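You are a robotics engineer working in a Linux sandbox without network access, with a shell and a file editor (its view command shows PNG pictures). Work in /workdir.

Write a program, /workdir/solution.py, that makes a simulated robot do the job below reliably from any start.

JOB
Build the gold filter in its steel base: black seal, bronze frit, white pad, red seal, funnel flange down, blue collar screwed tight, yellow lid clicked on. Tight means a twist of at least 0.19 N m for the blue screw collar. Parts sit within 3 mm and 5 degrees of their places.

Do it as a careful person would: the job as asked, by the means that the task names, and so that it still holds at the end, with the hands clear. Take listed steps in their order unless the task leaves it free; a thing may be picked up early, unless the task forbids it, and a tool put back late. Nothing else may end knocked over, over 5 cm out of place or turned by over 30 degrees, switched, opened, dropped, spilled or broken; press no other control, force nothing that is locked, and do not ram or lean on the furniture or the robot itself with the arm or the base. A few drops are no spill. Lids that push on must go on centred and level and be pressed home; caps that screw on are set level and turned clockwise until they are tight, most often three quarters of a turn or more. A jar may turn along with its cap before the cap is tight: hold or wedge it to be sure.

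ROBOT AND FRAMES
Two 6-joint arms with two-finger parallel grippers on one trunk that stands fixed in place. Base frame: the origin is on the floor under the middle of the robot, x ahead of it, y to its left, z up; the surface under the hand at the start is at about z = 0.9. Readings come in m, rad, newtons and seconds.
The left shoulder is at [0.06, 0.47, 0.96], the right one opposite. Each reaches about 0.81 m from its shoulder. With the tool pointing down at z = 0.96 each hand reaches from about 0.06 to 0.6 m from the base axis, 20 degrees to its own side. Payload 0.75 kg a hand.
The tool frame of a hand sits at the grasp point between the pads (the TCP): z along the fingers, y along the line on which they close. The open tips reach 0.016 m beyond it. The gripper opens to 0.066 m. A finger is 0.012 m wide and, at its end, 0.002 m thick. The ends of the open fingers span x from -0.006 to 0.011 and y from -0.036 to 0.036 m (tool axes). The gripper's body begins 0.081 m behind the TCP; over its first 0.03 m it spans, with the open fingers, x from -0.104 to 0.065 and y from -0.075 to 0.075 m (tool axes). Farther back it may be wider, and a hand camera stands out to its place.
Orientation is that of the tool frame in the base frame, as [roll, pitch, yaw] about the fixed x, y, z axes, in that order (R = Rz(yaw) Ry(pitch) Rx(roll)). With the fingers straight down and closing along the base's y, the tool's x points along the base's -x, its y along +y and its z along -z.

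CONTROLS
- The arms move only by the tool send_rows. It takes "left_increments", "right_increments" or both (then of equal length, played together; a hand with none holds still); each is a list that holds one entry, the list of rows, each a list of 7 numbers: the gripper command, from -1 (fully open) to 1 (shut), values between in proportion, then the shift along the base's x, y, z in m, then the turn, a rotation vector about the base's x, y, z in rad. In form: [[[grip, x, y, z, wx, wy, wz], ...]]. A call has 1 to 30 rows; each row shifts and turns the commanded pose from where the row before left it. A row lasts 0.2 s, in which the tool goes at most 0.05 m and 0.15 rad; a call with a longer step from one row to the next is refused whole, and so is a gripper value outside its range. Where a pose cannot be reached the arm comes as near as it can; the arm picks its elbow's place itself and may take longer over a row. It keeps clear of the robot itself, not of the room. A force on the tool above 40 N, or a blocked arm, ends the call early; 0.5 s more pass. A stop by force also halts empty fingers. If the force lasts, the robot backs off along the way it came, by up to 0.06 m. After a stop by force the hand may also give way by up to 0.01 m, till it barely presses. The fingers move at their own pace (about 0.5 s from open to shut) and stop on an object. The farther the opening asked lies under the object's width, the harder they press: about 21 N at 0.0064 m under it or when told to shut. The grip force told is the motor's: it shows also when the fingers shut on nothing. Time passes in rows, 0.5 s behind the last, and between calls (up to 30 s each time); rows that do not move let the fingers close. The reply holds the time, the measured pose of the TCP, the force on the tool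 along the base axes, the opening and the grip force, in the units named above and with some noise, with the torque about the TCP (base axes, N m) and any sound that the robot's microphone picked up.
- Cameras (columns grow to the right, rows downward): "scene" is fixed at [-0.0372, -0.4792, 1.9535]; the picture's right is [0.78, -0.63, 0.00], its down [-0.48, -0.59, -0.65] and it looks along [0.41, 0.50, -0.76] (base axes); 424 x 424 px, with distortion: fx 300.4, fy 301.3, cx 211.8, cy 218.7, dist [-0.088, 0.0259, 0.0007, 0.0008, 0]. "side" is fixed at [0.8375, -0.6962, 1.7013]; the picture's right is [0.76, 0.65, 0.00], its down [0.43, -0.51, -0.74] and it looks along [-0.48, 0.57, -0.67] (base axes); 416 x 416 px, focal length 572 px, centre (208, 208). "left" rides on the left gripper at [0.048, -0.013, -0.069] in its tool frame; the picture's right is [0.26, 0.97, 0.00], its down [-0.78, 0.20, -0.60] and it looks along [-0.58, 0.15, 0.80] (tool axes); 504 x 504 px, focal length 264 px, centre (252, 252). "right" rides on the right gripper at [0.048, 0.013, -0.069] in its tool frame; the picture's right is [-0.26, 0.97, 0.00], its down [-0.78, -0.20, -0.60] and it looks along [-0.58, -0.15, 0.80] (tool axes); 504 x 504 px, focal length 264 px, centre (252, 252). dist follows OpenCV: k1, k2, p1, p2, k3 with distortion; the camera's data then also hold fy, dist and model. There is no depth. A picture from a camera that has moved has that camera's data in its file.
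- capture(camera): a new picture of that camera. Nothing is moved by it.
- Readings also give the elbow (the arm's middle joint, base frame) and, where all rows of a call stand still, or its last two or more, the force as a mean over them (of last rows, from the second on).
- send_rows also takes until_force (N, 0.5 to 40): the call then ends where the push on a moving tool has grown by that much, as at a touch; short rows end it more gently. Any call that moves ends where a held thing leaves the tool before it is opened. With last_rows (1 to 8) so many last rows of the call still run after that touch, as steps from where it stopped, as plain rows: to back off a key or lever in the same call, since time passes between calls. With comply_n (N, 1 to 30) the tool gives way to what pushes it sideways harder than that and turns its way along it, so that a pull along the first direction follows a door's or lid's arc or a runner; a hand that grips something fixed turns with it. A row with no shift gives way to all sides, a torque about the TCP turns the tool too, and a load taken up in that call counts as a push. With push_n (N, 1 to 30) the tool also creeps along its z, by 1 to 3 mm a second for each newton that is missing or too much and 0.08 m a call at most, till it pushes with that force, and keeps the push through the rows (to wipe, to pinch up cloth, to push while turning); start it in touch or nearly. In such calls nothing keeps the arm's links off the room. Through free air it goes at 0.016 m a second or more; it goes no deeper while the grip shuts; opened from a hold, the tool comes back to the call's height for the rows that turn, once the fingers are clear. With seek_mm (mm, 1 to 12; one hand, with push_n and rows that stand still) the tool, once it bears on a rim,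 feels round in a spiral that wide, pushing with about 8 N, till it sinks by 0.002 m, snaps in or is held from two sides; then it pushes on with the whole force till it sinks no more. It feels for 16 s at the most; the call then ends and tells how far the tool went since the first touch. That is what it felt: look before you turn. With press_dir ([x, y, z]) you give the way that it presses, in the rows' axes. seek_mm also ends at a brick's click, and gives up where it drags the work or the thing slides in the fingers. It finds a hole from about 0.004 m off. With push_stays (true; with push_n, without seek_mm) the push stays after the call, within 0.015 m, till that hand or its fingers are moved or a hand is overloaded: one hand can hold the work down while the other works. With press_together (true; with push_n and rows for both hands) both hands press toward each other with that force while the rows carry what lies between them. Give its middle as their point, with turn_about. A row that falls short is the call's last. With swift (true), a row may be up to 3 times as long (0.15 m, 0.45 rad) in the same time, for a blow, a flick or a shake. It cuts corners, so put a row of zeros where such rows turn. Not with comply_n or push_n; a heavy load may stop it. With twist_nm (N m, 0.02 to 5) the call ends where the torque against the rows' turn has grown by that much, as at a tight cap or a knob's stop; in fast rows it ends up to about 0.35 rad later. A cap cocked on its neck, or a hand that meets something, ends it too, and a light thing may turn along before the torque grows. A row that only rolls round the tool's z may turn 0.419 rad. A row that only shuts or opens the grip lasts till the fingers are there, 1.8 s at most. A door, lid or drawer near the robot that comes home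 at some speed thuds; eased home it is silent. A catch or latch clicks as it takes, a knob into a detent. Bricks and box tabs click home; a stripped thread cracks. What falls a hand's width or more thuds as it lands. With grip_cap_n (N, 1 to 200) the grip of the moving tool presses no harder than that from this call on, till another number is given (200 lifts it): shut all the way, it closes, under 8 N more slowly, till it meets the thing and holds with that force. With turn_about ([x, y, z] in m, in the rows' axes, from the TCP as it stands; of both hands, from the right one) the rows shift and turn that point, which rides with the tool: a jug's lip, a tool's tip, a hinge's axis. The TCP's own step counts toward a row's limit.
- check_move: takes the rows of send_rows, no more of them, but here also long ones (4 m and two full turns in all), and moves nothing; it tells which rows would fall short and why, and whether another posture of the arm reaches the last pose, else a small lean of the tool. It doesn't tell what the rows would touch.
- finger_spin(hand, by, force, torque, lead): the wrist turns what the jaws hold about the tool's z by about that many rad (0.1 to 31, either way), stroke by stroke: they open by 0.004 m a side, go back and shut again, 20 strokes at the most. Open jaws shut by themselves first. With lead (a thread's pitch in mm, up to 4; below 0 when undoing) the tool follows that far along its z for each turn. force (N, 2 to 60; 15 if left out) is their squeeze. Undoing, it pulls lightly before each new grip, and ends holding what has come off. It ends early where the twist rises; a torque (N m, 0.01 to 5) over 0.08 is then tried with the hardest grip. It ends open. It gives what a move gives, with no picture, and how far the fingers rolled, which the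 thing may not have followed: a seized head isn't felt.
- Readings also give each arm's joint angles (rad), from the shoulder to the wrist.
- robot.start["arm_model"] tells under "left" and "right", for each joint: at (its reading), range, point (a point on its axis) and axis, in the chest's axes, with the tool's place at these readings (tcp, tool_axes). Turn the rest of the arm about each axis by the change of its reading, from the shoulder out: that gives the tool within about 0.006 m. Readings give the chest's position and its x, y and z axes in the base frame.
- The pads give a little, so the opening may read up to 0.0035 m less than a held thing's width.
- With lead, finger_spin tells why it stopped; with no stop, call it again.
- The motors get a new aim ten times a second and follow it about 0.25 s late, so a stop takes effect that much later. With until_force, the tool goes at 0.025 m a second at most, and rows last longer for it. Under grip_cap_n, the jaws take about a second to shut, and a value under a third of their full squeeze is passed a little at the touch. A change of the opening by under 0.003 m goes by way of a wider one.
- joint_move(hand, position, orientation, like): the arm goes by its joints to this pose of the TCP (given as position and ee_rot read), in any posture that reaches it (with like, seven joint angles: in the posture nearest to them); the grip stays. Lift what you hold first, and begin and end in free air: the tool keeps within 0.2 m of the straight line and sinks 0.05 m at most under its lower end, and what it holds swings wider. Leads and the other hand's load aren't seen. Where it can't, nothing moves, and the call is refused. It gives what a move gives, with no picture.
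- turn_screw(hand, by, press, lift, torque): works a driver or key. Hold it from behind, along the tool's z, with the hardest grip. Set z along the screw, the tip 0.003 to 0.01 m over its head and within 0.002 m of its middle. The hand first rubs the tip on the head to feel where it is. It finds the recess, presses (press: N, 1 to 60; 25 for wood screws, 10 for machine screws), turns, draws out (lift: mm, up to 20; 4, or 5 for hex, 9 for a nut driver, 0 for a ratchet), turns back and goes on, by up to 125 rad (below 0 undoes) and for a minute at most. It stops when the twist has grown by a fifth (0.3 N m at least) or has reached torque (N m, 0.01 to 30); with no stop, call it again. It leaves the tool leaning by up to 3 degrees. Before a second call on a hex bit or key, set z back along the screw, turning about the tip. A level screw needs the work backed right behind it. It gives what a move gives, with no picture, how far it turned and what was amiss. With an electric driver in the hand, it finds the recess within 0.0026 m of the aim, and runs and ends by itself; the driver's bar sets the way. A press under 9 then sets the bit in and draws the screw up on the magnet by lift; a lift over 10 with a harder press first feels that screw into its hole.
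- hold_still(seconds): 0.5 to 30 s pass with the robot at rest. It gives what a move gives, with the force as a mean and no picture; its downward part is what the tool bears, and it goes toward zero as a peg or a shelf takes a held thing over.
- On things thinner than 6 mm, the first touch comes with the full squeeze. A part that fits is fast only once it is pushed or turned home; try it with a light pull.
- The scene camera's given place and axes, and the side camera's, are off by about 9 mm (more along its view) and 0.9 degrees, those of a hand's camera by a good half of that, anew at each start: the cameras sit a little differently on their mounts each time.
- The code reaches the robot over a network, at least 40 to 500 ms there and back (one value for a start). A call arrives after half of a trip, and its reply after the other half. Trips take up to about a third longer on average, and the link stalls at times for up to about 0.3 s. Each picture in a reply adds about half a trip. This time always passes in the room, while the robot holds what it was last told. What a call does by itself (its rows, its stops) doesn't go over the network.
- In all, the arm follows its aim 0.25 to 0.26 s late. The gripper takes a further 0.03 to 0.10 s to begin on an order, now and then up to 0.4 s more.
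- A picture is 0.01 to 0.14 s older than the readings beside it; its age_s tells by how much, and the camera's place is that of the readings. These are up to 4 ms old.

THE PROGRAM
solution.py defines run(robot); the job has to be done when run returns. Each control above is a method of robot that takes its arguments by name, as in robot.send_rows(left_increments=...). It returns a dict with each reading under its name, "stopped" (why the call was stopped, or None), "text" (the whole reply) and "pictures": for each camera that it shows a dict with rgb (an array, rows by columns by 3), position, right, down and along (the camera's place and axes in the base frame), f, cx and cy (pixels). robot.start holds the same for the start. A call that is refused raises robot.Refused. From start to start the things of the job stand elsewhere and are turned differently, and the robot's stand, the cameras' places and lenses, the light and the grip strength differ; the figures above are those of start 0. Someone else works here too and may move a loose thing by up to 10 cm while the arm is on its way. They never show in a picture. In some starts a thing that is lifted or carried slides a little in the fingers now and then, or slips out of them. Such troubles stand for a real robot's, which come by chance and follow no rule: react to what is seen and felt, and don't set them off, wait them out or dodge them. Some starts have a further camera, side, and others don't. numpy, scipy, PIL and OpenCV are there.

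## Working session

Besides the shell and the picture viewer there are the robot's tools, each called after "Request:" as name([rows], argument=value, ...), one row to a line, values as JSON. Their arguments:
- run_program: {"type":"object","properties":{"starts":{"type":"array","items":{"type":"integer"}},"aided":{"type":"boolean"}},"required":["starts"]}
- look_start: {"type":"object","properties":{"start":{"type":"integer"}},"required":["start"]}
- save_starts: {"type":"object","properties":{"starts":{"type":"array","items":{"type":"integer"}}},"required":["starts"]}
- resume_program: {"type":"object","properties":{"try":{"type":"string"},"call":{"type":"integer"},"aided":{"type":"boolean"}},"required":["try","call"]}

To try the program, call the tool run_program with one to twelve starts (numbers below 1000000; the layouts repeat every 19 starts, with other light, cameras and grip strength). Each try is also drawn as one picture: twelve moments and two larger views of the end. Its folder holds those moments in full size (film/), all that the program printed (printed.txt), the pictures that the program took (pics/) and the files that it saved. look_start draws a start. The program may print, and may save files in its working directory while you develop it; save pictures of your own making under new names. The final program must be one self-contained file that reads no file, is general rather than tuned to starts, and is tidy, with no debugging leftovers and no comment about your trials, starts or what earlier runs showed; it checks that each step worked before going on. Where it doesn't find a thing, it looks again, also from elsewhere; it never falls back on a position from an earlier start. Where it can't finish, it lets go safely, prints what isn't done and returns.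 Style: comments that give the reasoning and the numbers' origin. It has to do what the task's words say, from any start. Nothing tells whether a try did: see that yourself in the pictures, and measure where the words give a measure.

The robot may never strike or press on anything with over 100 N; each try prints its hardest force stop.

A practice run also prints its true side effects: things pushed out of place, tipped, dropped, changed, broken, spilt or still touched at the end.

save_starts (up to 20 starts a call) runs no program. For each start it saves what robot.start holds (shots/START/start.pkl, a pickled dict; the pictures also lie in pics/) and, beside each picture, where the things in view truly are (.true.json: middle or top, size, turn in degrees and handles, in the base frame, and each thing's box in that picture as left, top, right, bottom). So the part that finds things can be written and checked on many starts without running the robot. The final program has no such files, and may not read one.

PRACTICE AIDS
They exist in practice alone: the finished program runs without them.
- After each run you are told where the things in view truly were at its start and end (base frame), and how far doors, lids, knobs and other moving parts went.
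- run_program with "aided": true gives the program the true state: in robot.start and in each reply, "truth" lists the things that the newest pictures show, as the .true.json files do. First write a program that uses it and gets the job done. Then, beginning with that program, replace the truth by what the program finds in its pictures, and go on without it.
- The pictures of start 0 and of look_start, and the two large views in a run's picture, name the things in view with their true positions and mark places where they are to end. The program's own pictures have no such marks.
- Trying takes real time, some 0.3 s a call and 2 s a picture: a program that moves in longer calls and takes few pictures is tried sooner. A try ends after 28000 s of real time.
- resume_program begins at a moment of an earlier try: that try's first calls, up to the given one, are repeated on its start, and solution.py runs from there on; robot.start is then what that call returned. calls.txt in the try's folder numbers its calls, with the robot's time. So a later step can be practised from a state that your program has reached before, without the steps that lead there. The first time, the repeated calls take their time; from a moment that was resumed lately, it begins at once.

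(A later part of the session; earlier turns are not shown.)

View /workdir/runs/026_start10/film.png

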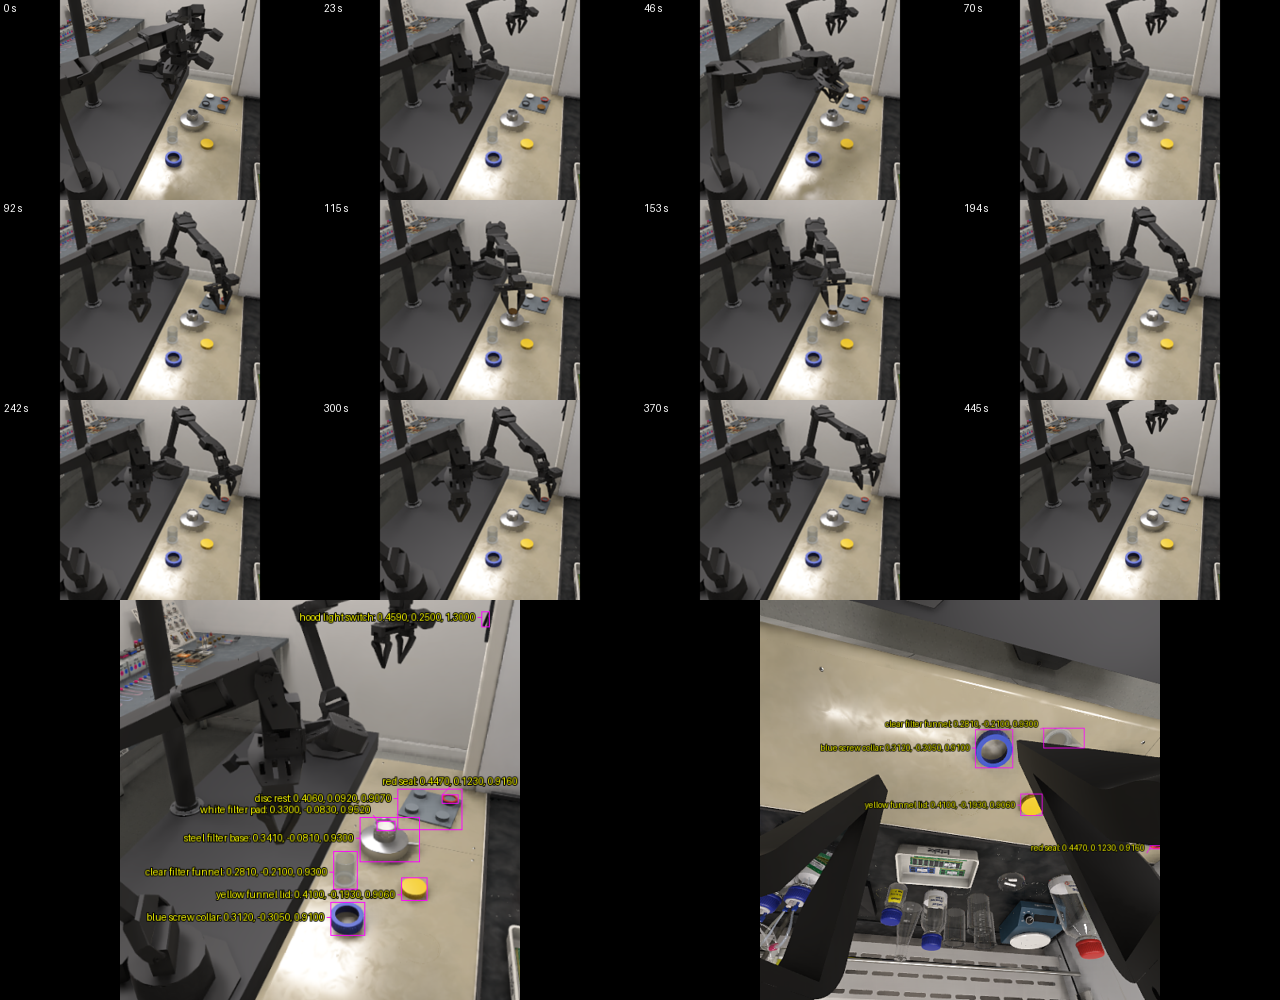

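```bash
cd /workdir; wc -l src/*.py dev/tail.py; cat src/a_head.py src/b_shapes.py src/d_arm.py
```

```text
   59 src/a_head.py
   77 src/b_shapes.py
  355 src/c_vision.py
  228 src/d_arm.py
  168 src/e_world.py
  276 src/f_job.py
  376 src/g_steps.py
  107 dev/tail.py
 1646 total
"""Assemble the gold filter in its steel base with two soft-jointed arms.

The joint readings put the hand millimetres and degrees from where it is, and the discs
have under a millimetre of play in the well. So all is steered by the hand cameras: every
part is a body of revolution whose outline is fitted to the picture, and one Kalman filter
turns these fits into the places of the parts and the errors of the joints.
"""
import copy

import cv2
import numpy as np
from scipy.spatial.transform import Rotation

MM = 0.001
DEG = np.pi / 180
BENCH = 0.9                      # height of the bench, from the task's description
UP = np.array([0.0, 0.0, 1.0])


class Trouble(Exception):
    """A step failed in a way that trying again does not mend."""


class Setback(Exception):
    """A step failed, but the part can be looked for and the step begun anew."""


def rot(vector):
    return cv2.Rodrigues(np.asarray(vector, float))[0]


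def rotvec(R):
    return Rotation.from_matrix(R).as_rotvec()


def unit(v):
    return v / np.linalg.norm(v, axis=-1, keepdims=True)


def flat(v):
    """Length of the level part of a vector."""
    return float(np.hypot(v[0], v[1]))


def swing(a, b):
    """Rotation vector of the shortest turn from direction a to direction b."""
    cross = np.cross(a, b)
    sine = np.linalg.norm(cross)
    return cross * (np.arctan2(sine, a @ b) / max(sine, 1e-12))


def angle(a, b):
    return float(np.linalg.norm(swing(a, b)))


def tool_axes(heading, tilt):
    """Fingers down, then tilted about their closing line to point along the heading."""
    return rot(UP * heading) @ rot([0, -tilt, 0]) @ np.diag([-1.0, 1.0, -1.0])


# ---------------------------------------------------------------- the parts

NEAR, FAR, ALL = 1, -1, 0        # which half of a circle, seen from the camera
OUTLINE, HOLE, CREASE = 1, -1, 0  # the part lies inside an edge, outside it, or on both sides


class Shape:
    """A body of revolution, given in mm from the middle of its underside.

    rings: circular edges (radius, height, half, kind); walls: upright outlines (radius, from, to);
    solids: hollow cylinders that hide things (bore, radius, from, to); face: a circle on its top side.
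    Colours are (lightness, red - green, yellow - blue) in log units, less those of the bench:
    colour holds their lower and upper bounds on the face, tint the way in which the part
    stands out from whatever is behind it.
    """

    def __init__(self, radius, height, rings, walls, solids, face, colour, tint, clear=False):
        self.radius, self.height = radius * MM, height * MM
        self.rings = [(r * MM, z * MM, half, kind) for r, z, half, kind in rings]
        self.walls = np.array(walls, float) * MM
        self.solids = np.array(solids, float) * MM
        self.face = np.array(face, float) * MM
        self.colour = np.array(colour, float)
        self.tint, self.clear = tint, clear
        # The edge strength that makes a candidate: steel and clear plastic show fainter edges.
        self.likeness = 0.6 if height > 30 else 0.88

    def carrying(self, other, height):
        """This shape, partly hidden by another one that sits on its axis at this height."""
        laden = copy.copy(self)
        laden.solids = np.vstack([self.solids, other.solids + (0, 0, height, height)])
        return laden


def disc(height, bore, colour, tint):
    rings = [(18.5, height, FAR, OUTLINE), (18.5, 0, NEAR, OUTLINE)]
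    if bore:
        rings += [(bore, height, NEAR, HOLE), (bore, 0, FAR, HOLE)]
    return Shape(18.5, height, rings, [], [(bore, 18.5, 0, height)], (16 if bore else 12, height), colour, tint)


# Outer sizes are those of the parts; the inner edges were measured in close views from several sides.
SHAPES = {
    "black seal": disc(3, 13.5, [(-1.6, -0.5), (-0.2, 0.08), (-0.4, -0.05)], (-1.2, 0, 0)),
    "bronze frit": disc(4, 0, [(-1.1, -0.2), (0.16, 0.4), (0.3, 0.85)], (-0.2, 0.7, 0.7)),
    "white pad": disc(2, 0, [(0.08, 0.8), (-0.18, 0.04), (-0.4, -0.06)], (2.0, 0, 0)),
    "red seal": disc(3, 13.5, [(-1.0, 0.0), (0.45, 1.2), (0.0, 0.65)], (0, 1.4, 0)),
    "base": Shape(50, 60,
                  [(49.25, 24, FAR, CREASE), (49.35, 24.4, NEAR, CREASE), (50, 2.5, NEAR, CREASE),
                   (23.1, 28, NEAR, CREASE), (22.65, 60.2, FAR, CREASE), (20.7, 60, NEAR, CREASE),
                   (19.25, 58.6, ALL, CREASE), (19.25, 44.1, FAR, CREASE), (3.9, 44.1, ALL, CREASE)],
                  [(50, 4, 21), (23.1, 30, 43)],
                  [(0, 49, 0, 24), (0, 22.9, 0, 44), (19.25, 22.8, 44, 58.5), (20.6, 22.5, 58, 60)],
                  (42, 24), [(-0.7, 0.6), (-0.15, 0.02), (-0.35, -0.09)], None),
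    "funnel": Shape(22.5, 60,
                    [(19.9, 60, FAR, OUTLINE), (20, 59.8, NEAR, CREASE), (16.95, 60, ALL, CREASE),
                     (22.5, 8.3, FAR, OUTLINE), (22.5, 4.9, NEAR, OUTLINE),
                     (14.6, 8.9, NEAR, HOLE), (14.6, 4.5, FAR, HOLE)],
                    [(20, 25, 57)], [(0, 20, 4, 60)],
                    (18.5, 8), [(-0.4, 0.3), (-0.15, 0.02), (-0.3, -0.09)], (0, -3, -8), clear=True),
    "collar": Shape(28.5, 20,
                    [(28.15, 20, FAR, OUTLINE), (20.55, 20, NEAR, HOLE), (20.55, 20, FAR, CREASE),
                     (28.5, 0.45, NEAR, OUTLINE), (23.7, 0.45, FAR, HOLE)],
                    [(28.9, 3, 14)], [(23.9, 28.1, 1, 16.1), (20.55, 28.1, 16.1, 20)],
                    (24, 20), [(-1.2, 0.2), (-0.6, 0.0), (-1.6, -0.5)], (0, 0, -1.0)),
    "lid": Shape(23.5, 12,
                 [(23.35, 12, FAR, OUTLINE), (23.35, 12, NEAR, CREASE), (23.4, 0.5, NEAR, OUTLINE)],
                 [(23.5, 2, 9)], [(0, 23.3, 1, 12)],
                 (14, 12), [(-0.5, 0.3), (-0.1, 0.19), (0.35, 1.7)], (0, 0, 1.0)),
}
DISCS = ("black seal", "bronze frit", "white pad", "red seal")
# The well's wall mirrors a disc that lies in it, so there its edges are sought without regard to its tint.
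SUNK = {name: disc(SHAPES[name].height / MM, SHAPES[name].solids[0, 0] / MM, SHAPES[name].colour, None) for name in DISCS}
COLOURFUL = ("collar", "red seal", "bronze frit", "lid")
PEDESTAL = 15 * MM               # the discs lie on posts of this height


# ---------------------------------------------------------------- the arms

JOINTS = [0, 1, 3, 4, 5, 6]      # the readings list seven angles; the third is a placeholder
ELBOW, ROLL = 2, 5
# Friction lets a joint rest this far (rad) behind its command; measured by reversing each joint.
PLAY = np.array([1.5, 11, 6, 1.5, 1.5, 2]) * 1e-3
SINKING = np.array([0, 1, 1, 0, 0, 0])       # the way in which the joints lag while the hand presses down
FULL_OPENING = 0.066
OPEN, SHUT = -1.0, 1.0


def grip_for(opening):
    return float(np.clip(1 - 2 * opening / FULL_OPENING, OPEN, SHUT))


def pushing(force):
    return {"push_n": force, "press_dir": [0, 0, -1]}


def camera_axes(data):
    return Rotation.from_matrix(np.column_stack([data["right"], data["down"], data["along"]])).as_matrix()


class Arm:
    """One arm. Poses are true ones as far as they are known: of the readings plus their estimated errors."""

    def __init__(self, robot, side):
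        self.robot, self.side = robot, side
        start = robot.start
        model = start["arm_model"][side]
        chest, turned = np.array(start["chest position"]), np.array(start["chest axes"]).T
        self.at = np.array(model["at"])[JOINTS]
        self.axis = unit(np.array(model["axis"])[JOINTS] @ turned.T)
        self.point = np.array(model["point"])[JOINTS] @ turned.T + chest
        self.tcp = turned @ model["tcp"] + chest
        self.tool = Rotation.from_matrix(turned @ np.array(model["tool_axes"]).T).as_matrix()
        self.limits = np.array(model["range"])[JOINTS]
        self.shoulder = self.point[1]
        self.wrist = (self.point[4] - self.tcp) @ self.tool
        self.span = np.linalg.norm(self.point[ELBOW] - self.shoulder) + np.linalg.norm(self.point[4] - self.point[ELBOW])
        self.offset = np.zeros(6)        # the readings' lasting error
        self.flex = np.zeros(6)          # and the part of it that changes with the posture
        self.grip = OPEN
        self.width = None                # of the part in the fingers
        self.heard = []
        self.read(start)
        self.command = self.last_seen_from = self.joints
        self.mount = self.given_mount = self.mount_in(start["pictures"][side])

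    def read(self, reply):
        self.reply = reply
        self.joints = np.array(reply[self.side + "_joint angles"])[JOINTS]
        self.match(np.array(reply[self.side + "_position"]),
                   Rotation.from_euler("xyz", reply[self.side + "_ee_rot"]).as_matrix())
        self.opening = reply[self.side + "_gripper_width"]
        self.heard += [line for line in reply["text"].splitlines() if line.startswith("heard")]

    def match(self, place, axes):
        """Brings the angles in line with a pose of the tool, which is told with more digits than they are."""
        at, turned, spins, pivots = self.forward(self.joints)
        lever = 0.1                      # a radian counts as much as this many metres
        J = np.hstack([np.cross(spins, at - pivots), lever * spins]).T
        miss = np.r_[place - at, lever * rotvec(axes @ turned.T)]
        self.joints = self.joints + np.linalg.solve(J.T @ J + 0.02 ** 2 * np.eye(6), J.T @ miss)

    def mount_in(self, data):
        """The camera's place and axes in the tool frame, going by a picture's data and the present readings."""
        place, axes = self.forward(self.joints)[:2]
        return (data["position"] - place) @ axes, axes.T @ camera_axes(data)

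    def forward(self, joints):
        """Place and axes of the tool at these angles, with each joint's axis and a point on it."""
        R, t = np.eye(3), np.zeros(3)
        axes, points = [], []
        for axis, point, turn in zip(self.axis, self.point, joints - self.at):
            axes.append(R @ axis)
            points.append(R @ point + t)
            step = rot(axis * turn)
            t = t + R @ (point - step @ point)
            R = R @ step
        return R @ self.tcp + t, R @ self.tool, np.array(axes), np.array(points)

    def true(self, joints=None):
        return self.forward((self.joints if joints is None else joints) + self.offset + self.flex)

    def pose(self, point=(0, 0, 0)):
        """Where a point of the tool frame is now, and the tool's axes."""
        place, axes = self.true()[:2]
        return place + axes @ point, axes

    def solve(self, place, axes, point=(0, 0, 0), near=None):
        """The readings at which a point of the tool frame has this pose; None if it is out of reach."""
        if np.linalg.norm(place + axes @ (self.wrist - point) - self.shoulder) > self.span - 1 * MM:
            return None
        joints = (self.joints if near is None else near).copy()
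        for _ in range(50):
            at, turned, spins, pivots = self.true(joints)
            at = at + turned @ point
            miss = np.r_[place - at, rotvec(axes @ turned.T)]
            if abs(miss).max() < 1e-5:
                inside = (joints > self.limits[:, 0] + 0.05) & (joints < self.limits[:, 1] - 0.05)
                return joints if inside.all() else None
            J = np.hstack([np.cross(spins, at - pivots), spins]).T
            step = np.linalg.solve(J.T @ J + 1e-6 * np.eye(6), J.T @ miss)
            joints += step * min(1, 0.3 / abs(step).max())
            joints[ELBOW] = max(joints[ELBOW], 0.05)
        return None

    def heading(self, place):
        return float(np.arctan2(*(place - self.shoulder)[1::-1]))

    def posture(self, place, axes):
        """Angles to start solving from: the arm turned to the place, elbow up, wrist down."""
        heading = self.heading(place)
        facing = np.arctan2(axes[1, 1], axes[0, 1]) - np.pi / 2
        return np.array([heading, 0.5, 1.0, 0, 1.2, (heading - facing + np.pi) % (2 * np.pi) - np.pi])

    def rows(self, commands):
        """The rows that lead through these commanded angles."""
        poses = [self.forward(command)[:2] for command in commands]
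        return [[self.grip, *(b[0] - a[0]), *rotvec(b[1] @ a[1].T)] for a, b in zip(poses, poses[1:])]

    def send(self, rows, **options):
        """Plays these rows. Returns whether they ran to their end; a stop that was not asked for is a setback."""
        try:
            self.read(self.robot.send_rows(**{self.side + "_increments": [np.array(rows, float).tolist()]}, **options))
        except self.robot.Refused as refusal:
            raise Setback(refusal) from None
        stopped = self.reply["stopped"]
        if stopped or "push_n" in options:
            self.command = self.joints + SINKING * PLAY
        if self.width is not None and not self.holds(self.width):
            self.width = None
            raise Setback("it slipped out of the fingers")
        if stopped and not {"twist_nm", "seek_mm"} & set(options):
            raise Setback(stopped)
        return not stopped

    def holds(self, width):
        # The pads give by up to 3.5 mm.
        return -5 * MM < self.opening - width < 2.5 * MM

    def follow(self, path, **options):
        """Goes through these joint readings, a row each. Returns whether it got to their end.

        A joint that turns back stands still until its command has crossed its play, which would
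        bend the path by up to 15 mm. So the play is taken up first, and wherever a joint turns back.
        """
        for first in range(0, len(path), 26):
            before = self.joints
            lag = np.clip((self.command - before) / PLAY, -1, 1)
            commands = [before + lag * PLAY]
            last = before if first == 0 else path[first - 1]
            for k, joints in enumerate(path[first:first + 26]):
                lag = np.where(abs(joints - last) > 3e-4, np.sign(joints - last), lag)
                if k == 0:
                    commands.append(before + lag * PLAY)
                commands.append(joints + lag * PLAY)
                last = joints
            self.command = commands[-1]
            if abs(last - before).max() < 0.03 and not options:
                # The controller overlooks very small steps; a brief roll of the wrist makes it solve anew.
                commands += [self.command + np.eye(6)[ROLL] * turn for turn in (0.04, -0.04, 0)]
            if not self.send(self.rows(commands), **options):
                return False
        return True

    def line(self, place, axes, point=(0, 0, 0), pace=0.03, start=None):
        """Joint readings along the straight way to a pose, with at most the pace (m) to a row."""
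        joints = self.joints if start is None else start
        here, turned = self.true(joints)[:2]
        here = here + turned @ point
        turn = rotvec(axes @ turned.T)
        count = int(max(np.linalg.norm(place - here) / pace, np.linalg.norm(turn) / min(0.11, 8 * pace))) + 1
        path = []
        for share in np.arange(1, count + 1) / count:
            joints = self.solve(here + share * (place - here), rot(share * turn) @ turned, point, joints)
            if joints is None:
                raise Setback(f"the {self.side} arm does not reach {np.round(place, 3)}")
            path.append(joints)
        return path

    def go(self, place, axes, point=(0, 0, 0), pace=0.03, **options):
        return self.follow(self.line(place, axes, point, pace), **options)

    def shift(self, by, pace=0.02, **options):
        place, axes = self.pose()
        return self.go(place + by, axes, pace=pace, **options)

    def settle(self, place, axes, point, sideways, upright):
        """Corrects by the readings till the point is within these distances of the place.

        The big joints move in jerks of a millimetre or two at the hand, the wrist's in a third of that.
        So once the height is right, the wrist alone mends the rest, for a fraction of a degree of tilt.
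        """
        for _ in range(6):
            at, turned, spins, pivots = self.true()
            at = at + turned @ point
            miss = place - at
            if abs(miss[2]) > upright or flat(miss) > 3.5 * MM or np.linalg.norm(rotvec(axes @ turned.T)) > 2 * DEG:
                self.go(place, axes, point, pace=0.01)
            elif flat(miss) > sideways:
                J = np.cross(spins, at - pivots).T[:2]
                ease = np.array([0.02, 0, 0, 1, 1, 0])
                self.follow([self.joints + 0.8 * ease * (J.T @ np.linalg.solve(J * ease @ J.T, miss[:2]))])
            else:
                return

    def press(self, force, rows=8, **options):
        """Lets the tool sink until it presses down with this force."""
        self.send([[self.grip, 0, 0, 0, 0, 0, 0]] * rows, **pushing(force), **options)

    def set_grip(self, grip, **options):
        self.grip, self.width = grip, None
        self.send([[grip, 0, 0, 0, 0, 0, 0]], **options)

    def capture(self, at_rest=False):
        """A picture. The joints creep on after a move, so their readings are renewed from the camera's place."""
        if at_rest:
            self.read(self.robot.hold_still(seconds=1.5))
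        data = self.robot.capture(camera=self.side)["pictures"][self.side]
        if at_rest:
            self.given_mount = self.mount_in(data)
        axes = camera_axes(data) @ self.given_mount[1].T
        self.match(data["position"] - axes @ self.given_mount[0], axes)
        return Picture(data, self.joints, self.opening)
```

```bash
cd /workdir; cat src/e_world.py src/f_job.py
```

```text
# ---------------------------------------------------------------- what is where

OFFSET_SPREAD = 2.0 * DEG        # per joint: the hand is "2 to 6 degrees" from its reading
FLEX_SPREAD = 0.45 * DEG         # per joint: what is left when lasting offsets are fitted over many postures
TICK_SPREAD = 0.0005             # rad: the encoders count in steps of 0.0015
FIT_FLOOR = np.diag(np.repeat([0.15 * MM, 0.15 * DEG], [3, 2]) ** 2)     # no single fit is trusted more


class Thing:
    """A part: the middle of its underside and its axes, in the frame of its holder (a hand, the base, or none)."""

    def __init__(self, name, index):
        self.name, self.shape, self.index = name, SHAPES[name], index
        self.place, self.axes = np.zeros(3), np.eye(3)
        self.holder, self.known = None, False
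        self.level = (BENCH + PEDESTAL * (name in DISCS), 0.5 * MM)      # where to look for it, and the doubt

    def lose(self):
        """Forgets the part's place. It may now lie on the bench or on something low."""
        self.holder, self.known = None, False
        self.level = (BENCH + PEDESTAL / 2 * (self.name in DISCS), 8 * MM)

    def pose(self, point=(0, 0, 0)):
        """Where a point of the part is in the robot's base frame, and the part's axes."""
        place = self.place + self.axes @ point
        if self.holder is None:
            return place, self.axes
        at, turned = self.holder.pose(place)
        return at, turned @ self.axes


class World:
    """A Kalman filter over both arms' joint errors and each part's place and tilt."""

    def __init__(self, arms):
        self.arms = arms
        self.offsets = {arm: 12 * k + np.arange(6) for k, arm in enumerate(arms)}
        self.things = {name: Thing(name, 12 * len(arms) + 5 * k + np.arange(5)) for k, name in enumerate(SHAPES)}
        self.base = self.things["base"]
        spread = np.tile(np.repeat([OFFSET_SPREAD, FLEX_SPREAD], 6), len(arms))
        self.P = np.diag(np.r_[spread, np.zeros(5 * len(SHAPES))] ** 2)

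    def put(self, thing, place, axes, sideways, upright, tilt, holder=None):
        """Starts a part's estimate afresh at this pose (base frame), with these doubts."""
        if holder is not None:
            at, turned = holder.pose()
            place, axes = (place - at) @ turned, turned.T @ axes
        thing.place, thing.axes, thing.holder, thing.known = np.array(place), np.array(axes), holder, True
        self.P[thing.index, :] = self.P[:, thing.index] = 0
        self.doubt(thing, sideways, upright, tilt)

    def doubt(self, thing, sideways, upright, tilt):
        self.P[thing.index, thing.index] += np.array([sideways, sideways, upright, tilt, tilt]) ** 2

    def prepare(self, arm, picture):
        """Lets the flex drift with the move since the arm's last picture, and places the camera."""
        moved = np.linalg.norm(picture.joints - arm.last_seen_from)
        arm.last_seen_from = picture.joints
        kept = np.exp(-(moved / 0.8) ** 2)
        flex = self.offsets[arm] + 6
        arm.flex = arm.flex * kept
        self.P[flex, :] *= kept
        self.P[:, flex] *= kept
        self.P[flex, flex] += (1 - kept ** 2) * FLEX_SPREAD ** 2 + TICK_SPREAD ** 2
        mask_fingers(picture, arm.mount)
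        self.aim(arm, picture)

    @staticmethod
    def aim(arm, picture):
        place, axes = arm.true(picture.joints)[:2]
        picture.eye, picture.axes = place + axes @ arm.mount[0], axes @ arm.mount[1]

    def laden(self, thing):
        """The part's shape, partly hidden by what sits on it."""
        shape = thing.shape
        for other in self.things.values():
            if other.holder is thing:
                shape = shape.carrying(other.shape, other.place[2])
        return shape

    def others(self, thing):
        """The shapes and poses of the other parts that may hide it."""
        place = thing.pose()[0]
        near = [(other.shape, *other.pose()) for other in self.things.values() if other.known
                and thing not in (other, other.holder) and not (other.name in DISCS and other.holder is self.base)]
        return [item for item in near if flat(item[1] - place) < 0.15]

    def sensitivity(self, arm, picture, thing):
        """How the part's pose, as this camera sees it, changes with the filter's state."""
        place, axes = thing.pose()

        def turning(spins, pivots):
            return np.hstack([np.cross(spins, place - pivots), spins @ axes[:, :2]]).T

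        H = np.zeros((5, len(self.P)))
        H[:, thing.index] = np.eye(5)
        holder = thing.holder
        if holder is not None:
            H[:3, thing.index[:3]] = holder.pose()[1]
        if isinstance(holder, Thing):
            H[:3, holder.index[:3]] = np.eye(3)
            H[:, holder.index[3:]] = turning(holder.axes.T[:2], holder.place)
        if holder is not arm:
            H[:, self.offsets[arm]] = H[:, self.offsets[arm] + 6] = -turning(*arm.true(picture.joints)[2:])
        return H

    def measure(self, arm, picture, thing, tilts=((0, 0),), hint=None):
        """The best fit of a part near its expected pose, or near a hinted place. The filter is left as it is."""
        place, axes = thing.pose()
        H = self.sensitivity(arm, picture, thing)
        S = H @ self.P @ H.T + FIT_FLOOR
        sight = place - picture.eye
        distance = np.linalg.norm(sight)
        sideways = np.eye(3) - np.outer(sight, sight) / distance ** 2
        across = 3 * np.sqrt(np.linalg.eigvalsh(sideways @ S[:3, :3] @ sideways)[-1]) * picture.f / distance
        along = 3 * np.sqrt(sight @ S[:3, :3] @ sight) / distance
        shape, others = self.laden(thing), self.others(thing) if hint is None else ()
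        # Only the bench is a known background; a part in the hand or on the base may lie against anything.
        lenience = 0 if thing.holder is None else 0.5
        fits = []
        for tilt in tilts:
            best = hint if hint is not None else search(picture, shape, place, tilted(axes, tilt),
                                                        np.clip(across, 3, 45), min(along, 0.12 * distance), others)[1]
            start = np.r_[best - place, tilt + S[3:, :3] @ np.linalg.solve(S[:3, :3], best - place)]
            fits.append(Fit(picture, shape, place, axes, S, start, others, lenience))
        fit = max(fits, key=lambda f: f.support - 0.01 * f.surprise)
        fit.sensitivity, fit.expected = H, S
        return fit

    def accept(self, arm, picture, fit):
        gain = self.P @ fit.sensitivity.T @ np.linalg.inv(fit.expected)
        self.P -= gain @ (fit.expected - fit.covariance) @ gain.T
        self.P = (self.P + self.P.T) / 2
        step = gain @ fit.correction
        for each, index in self.offsets.items():
            each.offset, each.flex = each.offset + step[index], each.flex + step[index + 6]
        for thing in self.things.values():
            thing.place, thing.axes = thing.place + step[thing.index[:3]], tilted(thing.axes, step[thing.index[3:]])
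        self.aim(arm, picture)

    def track(self, arm, picture, thing, in_view=0.35, support=0.6, **options):
        """Looks for a part where it is expected, and learns from it if it is there."""
        fit = self.measure(arm, picture, thing, **options)
        seen = fit.in_view > in_view and fit.support > support and fit.surprise < 6
        if seen:
            self.accept(arm, picture, fit)
        return seen

    def discover(self, arm, picture, thing):
        """Looks for a part all over the picture."""
        level, level_doubt = thing.level
        # The base's well or the collar's hole can pass for a part that has no colour of its own.
        taken = [other for other in self.things.values() if other.known and other is not thing
                 and other.holder is None and thing.name not in COLOURFUL]
        for place in candidates(picture, self.laden(thing), level)[:4]:
            ray = place - picture.eye
            standing = picture.eye + ray * (level - picture.eye[2]) / ray[2]
            if any(flat(standing - other.place) < 0.8 * (thing.shape.radius + other.shape.radius) for other in taken):
                continue
            was_known = thing.known
            if not was_known:
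                self.put(thing, standing, np.eye(3), 0.01, level_doubt, 0.2 * DEG)
            if self.track(arm, picture, thing, 0.7, hint=place):
                return True
            thing.known = was_known
        return False


# ---------------------------------------------------------------- finding, picking and carrying

RIM, WELL_FLOOR = 60 * MM, 44 * MM           # heights on the base
SEARCH_ORDER = COLOURFUL + ("black seal", "base", "white pad", "funnel")     # the surest first
VIEWING = BENCH + 0.21           # from this height a hand's camera takes in about 0.4 m of the bench
# Further views, as (y, the hand's tilt in degrees): along the bench, and towards its back and its front.
VIEWS = [(0.02, 20), (0.2, 15), (-0.07, 20), (-0.26, 15), (-0.18, 28), (-0.34, 0), (-0.1, -5), (0.1, -5), (0.12, 28), (0.26, 5)]

# For each part: the height at which it is gripped, its width there, the point of the tool that goes there,
# and the squeeze (N). The discs are taken by the very tips, which cannot follow them into the well.
GRIPS = {name: (SHAPES[name].height / 2, 37 * MM, np.array([4.5, 0, 13]) * MM, 8) for name in DISCS}
GRIPS["funnel"] = (42 * MM, 40 * MM, np.array([3.5, 0, 10]) * MM, 15)
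GRIPS["collar"] = (10 * MM, 57 * MM, np.array([3.5, 0, 11]) * MM, 15)
GRIPS["lid"] = (7 * MM, 47 * MM, np.array([3.5, 0, 12]) * MM, 15)

# Points on the open fingers, the gripper's body (from the task's description) and the wrist, to keep clear of things.
HAND = np.vstack([finger_points(np.linspace(a, b, 5), side, FULL_OPENING)
                  for side in (1, -1) for a, b in ((TIP_OUTER, (26, 40, -55)), (TIP_FAR, (-30, 38, -62)))]
                 + [[(x, y, z) for x in np.linspace(-0.104, 0.065, 7) for y in np.linspace(-0.075, 0.075, 7)]
                    for z in (-0.081, -0.111)]
                 + [[(x, y, z) for x in (-0.045, 0, 0.045) for y in (-0.04, 0, 0.04)] for z in (-0.15, -0.19)])


class Handler:
    """Finding, picking and carrying."""

    def __init__(self, robot):
        self.robot = robot
        self.right, self.left = Arm(robot, "right"), Arm(robot, "left")
        self.arms = [self.right, self.left]
        self.world = World(self.arms)
        self.things = self.world.things
        self.base = self.things["base"]
        self.arm = None                  # the one at work
        self.picture = None              # its latest
        self.source = None               # the tool's pose when it took the part that it holds
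        self.tilt = None                 # and its tilt

    # -- looking

    def look(self, *things, **options):
        """Takes a picture and tracks these parts in it. Returns which of them were seen."""
        self.picture = self.arm.capture()
        self.world.prepare(self.arm, self.picture)
        return [self.track(thing, **options) for thing in things]

    def track(self, thing, **options):
        return self.world.track(self.arm, self.picture, thing, **options)

    def take_stock(self, picture):
        """Tracks or discovers every loose part in a view from above."""
        self.picture = picture
        self.world.prepare(self.arm, picture)
        for name in SEARCH_ORDER:
            thing = self.things[name]
            if thing.holder is None and not (thing.known and self.track(thing, in_view=0.7)):
                self.world.discover(self.arm, picture, thing)

    def view_from(self, y, tilt):
        self.call(self.left if y > 0 else self.right)
        self.rise()
        self.arm.go(np.array([0.33, y, VIEWING]), tool_axes(0, tilt * DEG))

    def survey(self):
        for y in (-0.16, 0.1):
            self.view_from(y, 10)
            arm = self.arm
            picture = arm.capture(at_rest=True)
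            first = Picture(self.robot.start["pictures"][arm.side], arm.last_seen_from, picture.opening)
            arm.mount = fit_mount([picture, first], *arm.given_mount)
            self.take_stock(first)
            self.take_stock(picture)
        self.sweep(list(self.things.values()), VIEWS)

    def sweep(self, wanted, views):
        """Looks over the bench from one place after another until these parts are found."""
        for view in views:
            if all(thing.known for thing in wanted):
                return
            self.view_from(*view)
            self.take_stock(self.arm.capture())
        missing = [thing.name for thing in wanted if not thing.known]
        if missing:
            raise Trouble("not found: " + ", ".join(missing))

    def find_again(self, thing):
        """Looks for a lost part near the hand first, then all over the bench."""
        y = np.clip(self.arm.pose()[0][1], -0.3, 0.25)
        self.sweep([thing], [(y, 10), (y, -8)] + sorted(VIEWS, key=lambda view: abs(view[0] - y)))

    # -- getting about

    def held(self):
        return next((thing for thing in self.things.values() if thing.holder is self.arm), None)

    def cruise(self):
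        """The tool's height for crossing the bench: what hangs lowest stays 35 mm over the tallest part."""
        standing = [thing for thing in self.things.values() if thing.known and thing.holder not in self.arms]
        tallest = max([BENCH + RIM] + [thing.pose()[0][2] + thing.shape.height for thing in standing])
        hang = self.arm.pose()[0][2] - self.held().pose()[0][2] if self.held() else 0
        return tallest + 0.035 + max(hang, 0.02)

    def park(self):
        place = np.array([0.24, 0.38 if self.arm is self.left else -0.38, BENCH + 0.24])
        self.rise()
        self.arm.go(place, tool_axes(self.arm.heading(place), 0))

    def call(self, arm):
        """One arm works at a time; the other waits at its side."""
        if self.arm is not arm:
            self.arm = self.left if arm is self.right else self.right
            self.park()
            self.arm = arm

    def raised(self, place, axes, height):
        """The tool's place at this height over another, drawn in towards the shoulder as far as its reach demands."""
        inward = unit((self.arm.shoulder - place) * (1, 1, 0))
        for back in np.arange(0, 0.2, 0.01):
            above = np.r_[place[:2], max(height, place[2])] + inward * back
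            joints = self.arm.solve(above, axes, near=self.arm.posture(above, axes))
            if joints is not None and joints[ELBOW] > 0.5:
                return above
        raise Trouble(f"the {self.arm.side} arm cannot get above {np.round(place, 3)}")

    def way_up(self):
        """The stops from here to the height for crossing, straight up at first."""
        (place, axes), cruise = self.arm.pose(), self.cruise()
        return [(self.raised(place, axes, height), axes) for height in (min(place[2] + 0.04, cruise), cruise)
                if place[2] < cruise - 0.01]

    def through(self, stops):
        path = []
        for stop in stops:
            path += self.arm.line(*stop, start=path[-1] if path else None)
        self.arm.follow(path)

    def rise(self):
        self.through(self.way_up())

    def travel(self, place, axes, height):
        """Over everything to the given height above a pose of the tool."""
        goal = self.raised(place, axes, height)
        stops = [(goal, axes)]
        if flat(goal - self.arm.pose()[0]) > 0.03:
            stops = self.way_up() + [(self.raised(place, axes, self.cruise()), axes)] + stops
        self.through(stops)

    # -- planning a grip

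    def assembly(self):
        return [thing for thing in self.things.values() if self.base in (thing, thing.holder)]

    def clearance(self, place, axes, but):
        """How far the hand stays from the other parts at this pose."""
        points = place + HAND @ axes.T
        least = 1.0
        for thing in self.things.values():
            if thing.known and thing not in but:
                at = thing.pose()[0]
                # The base's spout stands out to 72 mm, in a direction that is not tracked.
                for radius, top in ([(0.072, 0.018), (0.05, 0.028), (0.024, RIM)] if thing is self.base
                                    else [(thing.shape.radius, thing.shape.height)]):
                    beside, over = np.linalg.norm((points - at)[:, :2], axis=1) - radius, points[:, 2] - at[2] - top
                    least = min(least, np.maximum(beside, over).min())
        return least

    def strain(self, arm, places, axes, point, but):
        """What speaks against bringing a point of the tool to these places, which lie over one another."""
        postures = [arm.solve(place, axes, point, arm.posture(place, axes)) for place in places]
        bend = min(0 if joints is None else joints[ELBOW] for joints in postures)
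        # An elbow bent by 0.55 rad has 2 cm of reach in hand; under 0.85 rad, fine moves grow coarse.
        if bend < 0.55:
            return np.inf
        return 1.5 * max(0, 0.85 - bend) + 100 * max(0, 0.015 - self.clearance(places[0] - axes @ point, axes, but))

    def best_heading(self, arm, places, tilt, point, but):
        """(cost, heading) for bringing a point of the tool to these places."""
        best = (np.inf, None)
        for swerve in np.array([0, 15, -15, 30, -30, 50, -50, 75, -75]) * DEG:
            if abs(swerve) / 4 < best[0]:
                heading = arm.heading(places[0]) + swerve
                cost = abs(swerve) / 4 + self.strain(arm, places, tool_axes(heading, tilt), point, but)
                if cost < best[0]:
                    best = (cost, heading)
        return best

    def heading_at_base(self, arm, thing, tilt, heights):
        height, _, point, _ = GRIPS[thing.name]
        places = [self.base.pose((0, 0, z + height))[0] for z in heights]
        return self.best_heading(arm, places, tilt, point, self.assembly() + [thing])

    def plan(self, thing, heights):
        """Arm, tilt and heading to pick a part with, so that its underside can then be at these heights over the base.

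        The part has to stay level, so the tilt that the farther of the two places needs holds for both.
        """
        height, _, point, _ = GRIPS[thing.name]
        source = thing.pose((0, 0, height))[0]
        best = (np.inf, None)
        for arm in self.arms:
            for tilt in np.arange(0, 53, 4) * DEG:
                cost = tilt + 2 * tilt ** 2 + (arm is not self.arm) * 0.05
                if cost < best[0]:
                    cost += self.heading_at_base(arm, thing, tilt, heights)[0]
                if cost < best[0]:
                    extra, heading = self.best_heading(arm, [source, source + UP * 0.03], tilt, point, [thing])
                    if cost + extra < best[0]:
                        best = (cost + extra, (arm, tilt, heading))
        if best[1] is None:
            raise Trouble(f"neither arm reaches both the {thing.name} and the base")
        return best[1]

    # -- picking

    def pick(self, thing, heights):
        """Takes a part up, with a grip that can bring it to these heights over the base."""
        height, width, point, squeeze = GRIPS[thing.name]
        arm, self.tilt, heading = self.plan(thing, heights)
        axes = tool_axes(heading, self.tilt)
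        top = UP * (thing.shape.height - height)

        def target():
            if not self.look(thing)[0]:
                thing.lose()
                raise Setback("it is not where it was")
            return thing.pose((0, 0, height))[0]

        self.call(arm)
        arm.grip = OPEN
        place = thing.pose((0, 0, height))[0]
        self.travel(place - axes @ point, axes, place[2] + 0.08)
        self.world.doubt(thing, 1 * MM, 0.3 * MM, 0.2 * DEG)
        arm.go(target() + top + UP * 0.02, axes, point, pace=0.02)
        place = target()
        arm.settle(place + top + UP * 0.012, axes, point, 1.5 * MM, 5 * MM)
        arm.go(place, axes, point, pace=0.008)
        for _ in range(4):
            place = target()
            miss = place - arm.pose(point)[0]
            if flat(miss) < 1.2 * MM and abs(miss[2]) < (1.0 if thing.name in DISCS else 2.0) * MM:
                break
            arm.settle(place, axes, point, 1.0 * MM, 0.9 * MM)
        self.source = arm.pose()
        arm.set_grip(SHUT, grip_cap_n=squeeze)
        if not arm.holds(width):
            thing.lose()
            raise Setback("the fingers missed it")
        arm.width = width
        # The fingers draw the part into their middle.
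        at, turned = arm.pose()
        drawn = turned[:, 1] * ((place - at) @ turned[:, 1])
        self.world.put(thing, thing.place - drawn, thing.axes, 1 * MM, 1 * MM, 3 * DEG, arm)
        arm.shift(UP * 0.025, pace=0.008)
        self.look()
        self.check_hold(thing)

    def check_hold(self, thing):
        """Finds the part in the fingers, in the latest picture. It may have slid or pivoted between the pads."""
        self.world.doubt(thing, 0.15 * MM, 0.15 * MM, 0.4 * DEG)
        fit = self.world.measure(self.arm, self.picture, thing)
        if fit.support > 0.7 and fit.surprise < 4:
            self.world.accept(self.arm, self.picture, fit)
            return
        self.world.doubt(thing, 3 * MM, 3 * MM, 10 * DEG)
        pivot = thing.axes[1, :2]
        if not self.track(thing, in_view=0.15, tilts=[pivot * turn * DEG for turn in (0, 8, -8, 16, -16)]):
            raise Setback("it is not seen in the fingers")

    def put_back(self):
        """Sets the held part down where it was taken from."""
        place, axes = self.source
        self.travel(place, axes, place[2] + 0.025)
        self.arm.settle(place + UP * 0.012, axes, (0, 0, 0), 1.5 * MM, 4 * MM)
        self.arm.go(place, axes, pace=0.006)
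        self.arm.set_grip(OPEN)
```

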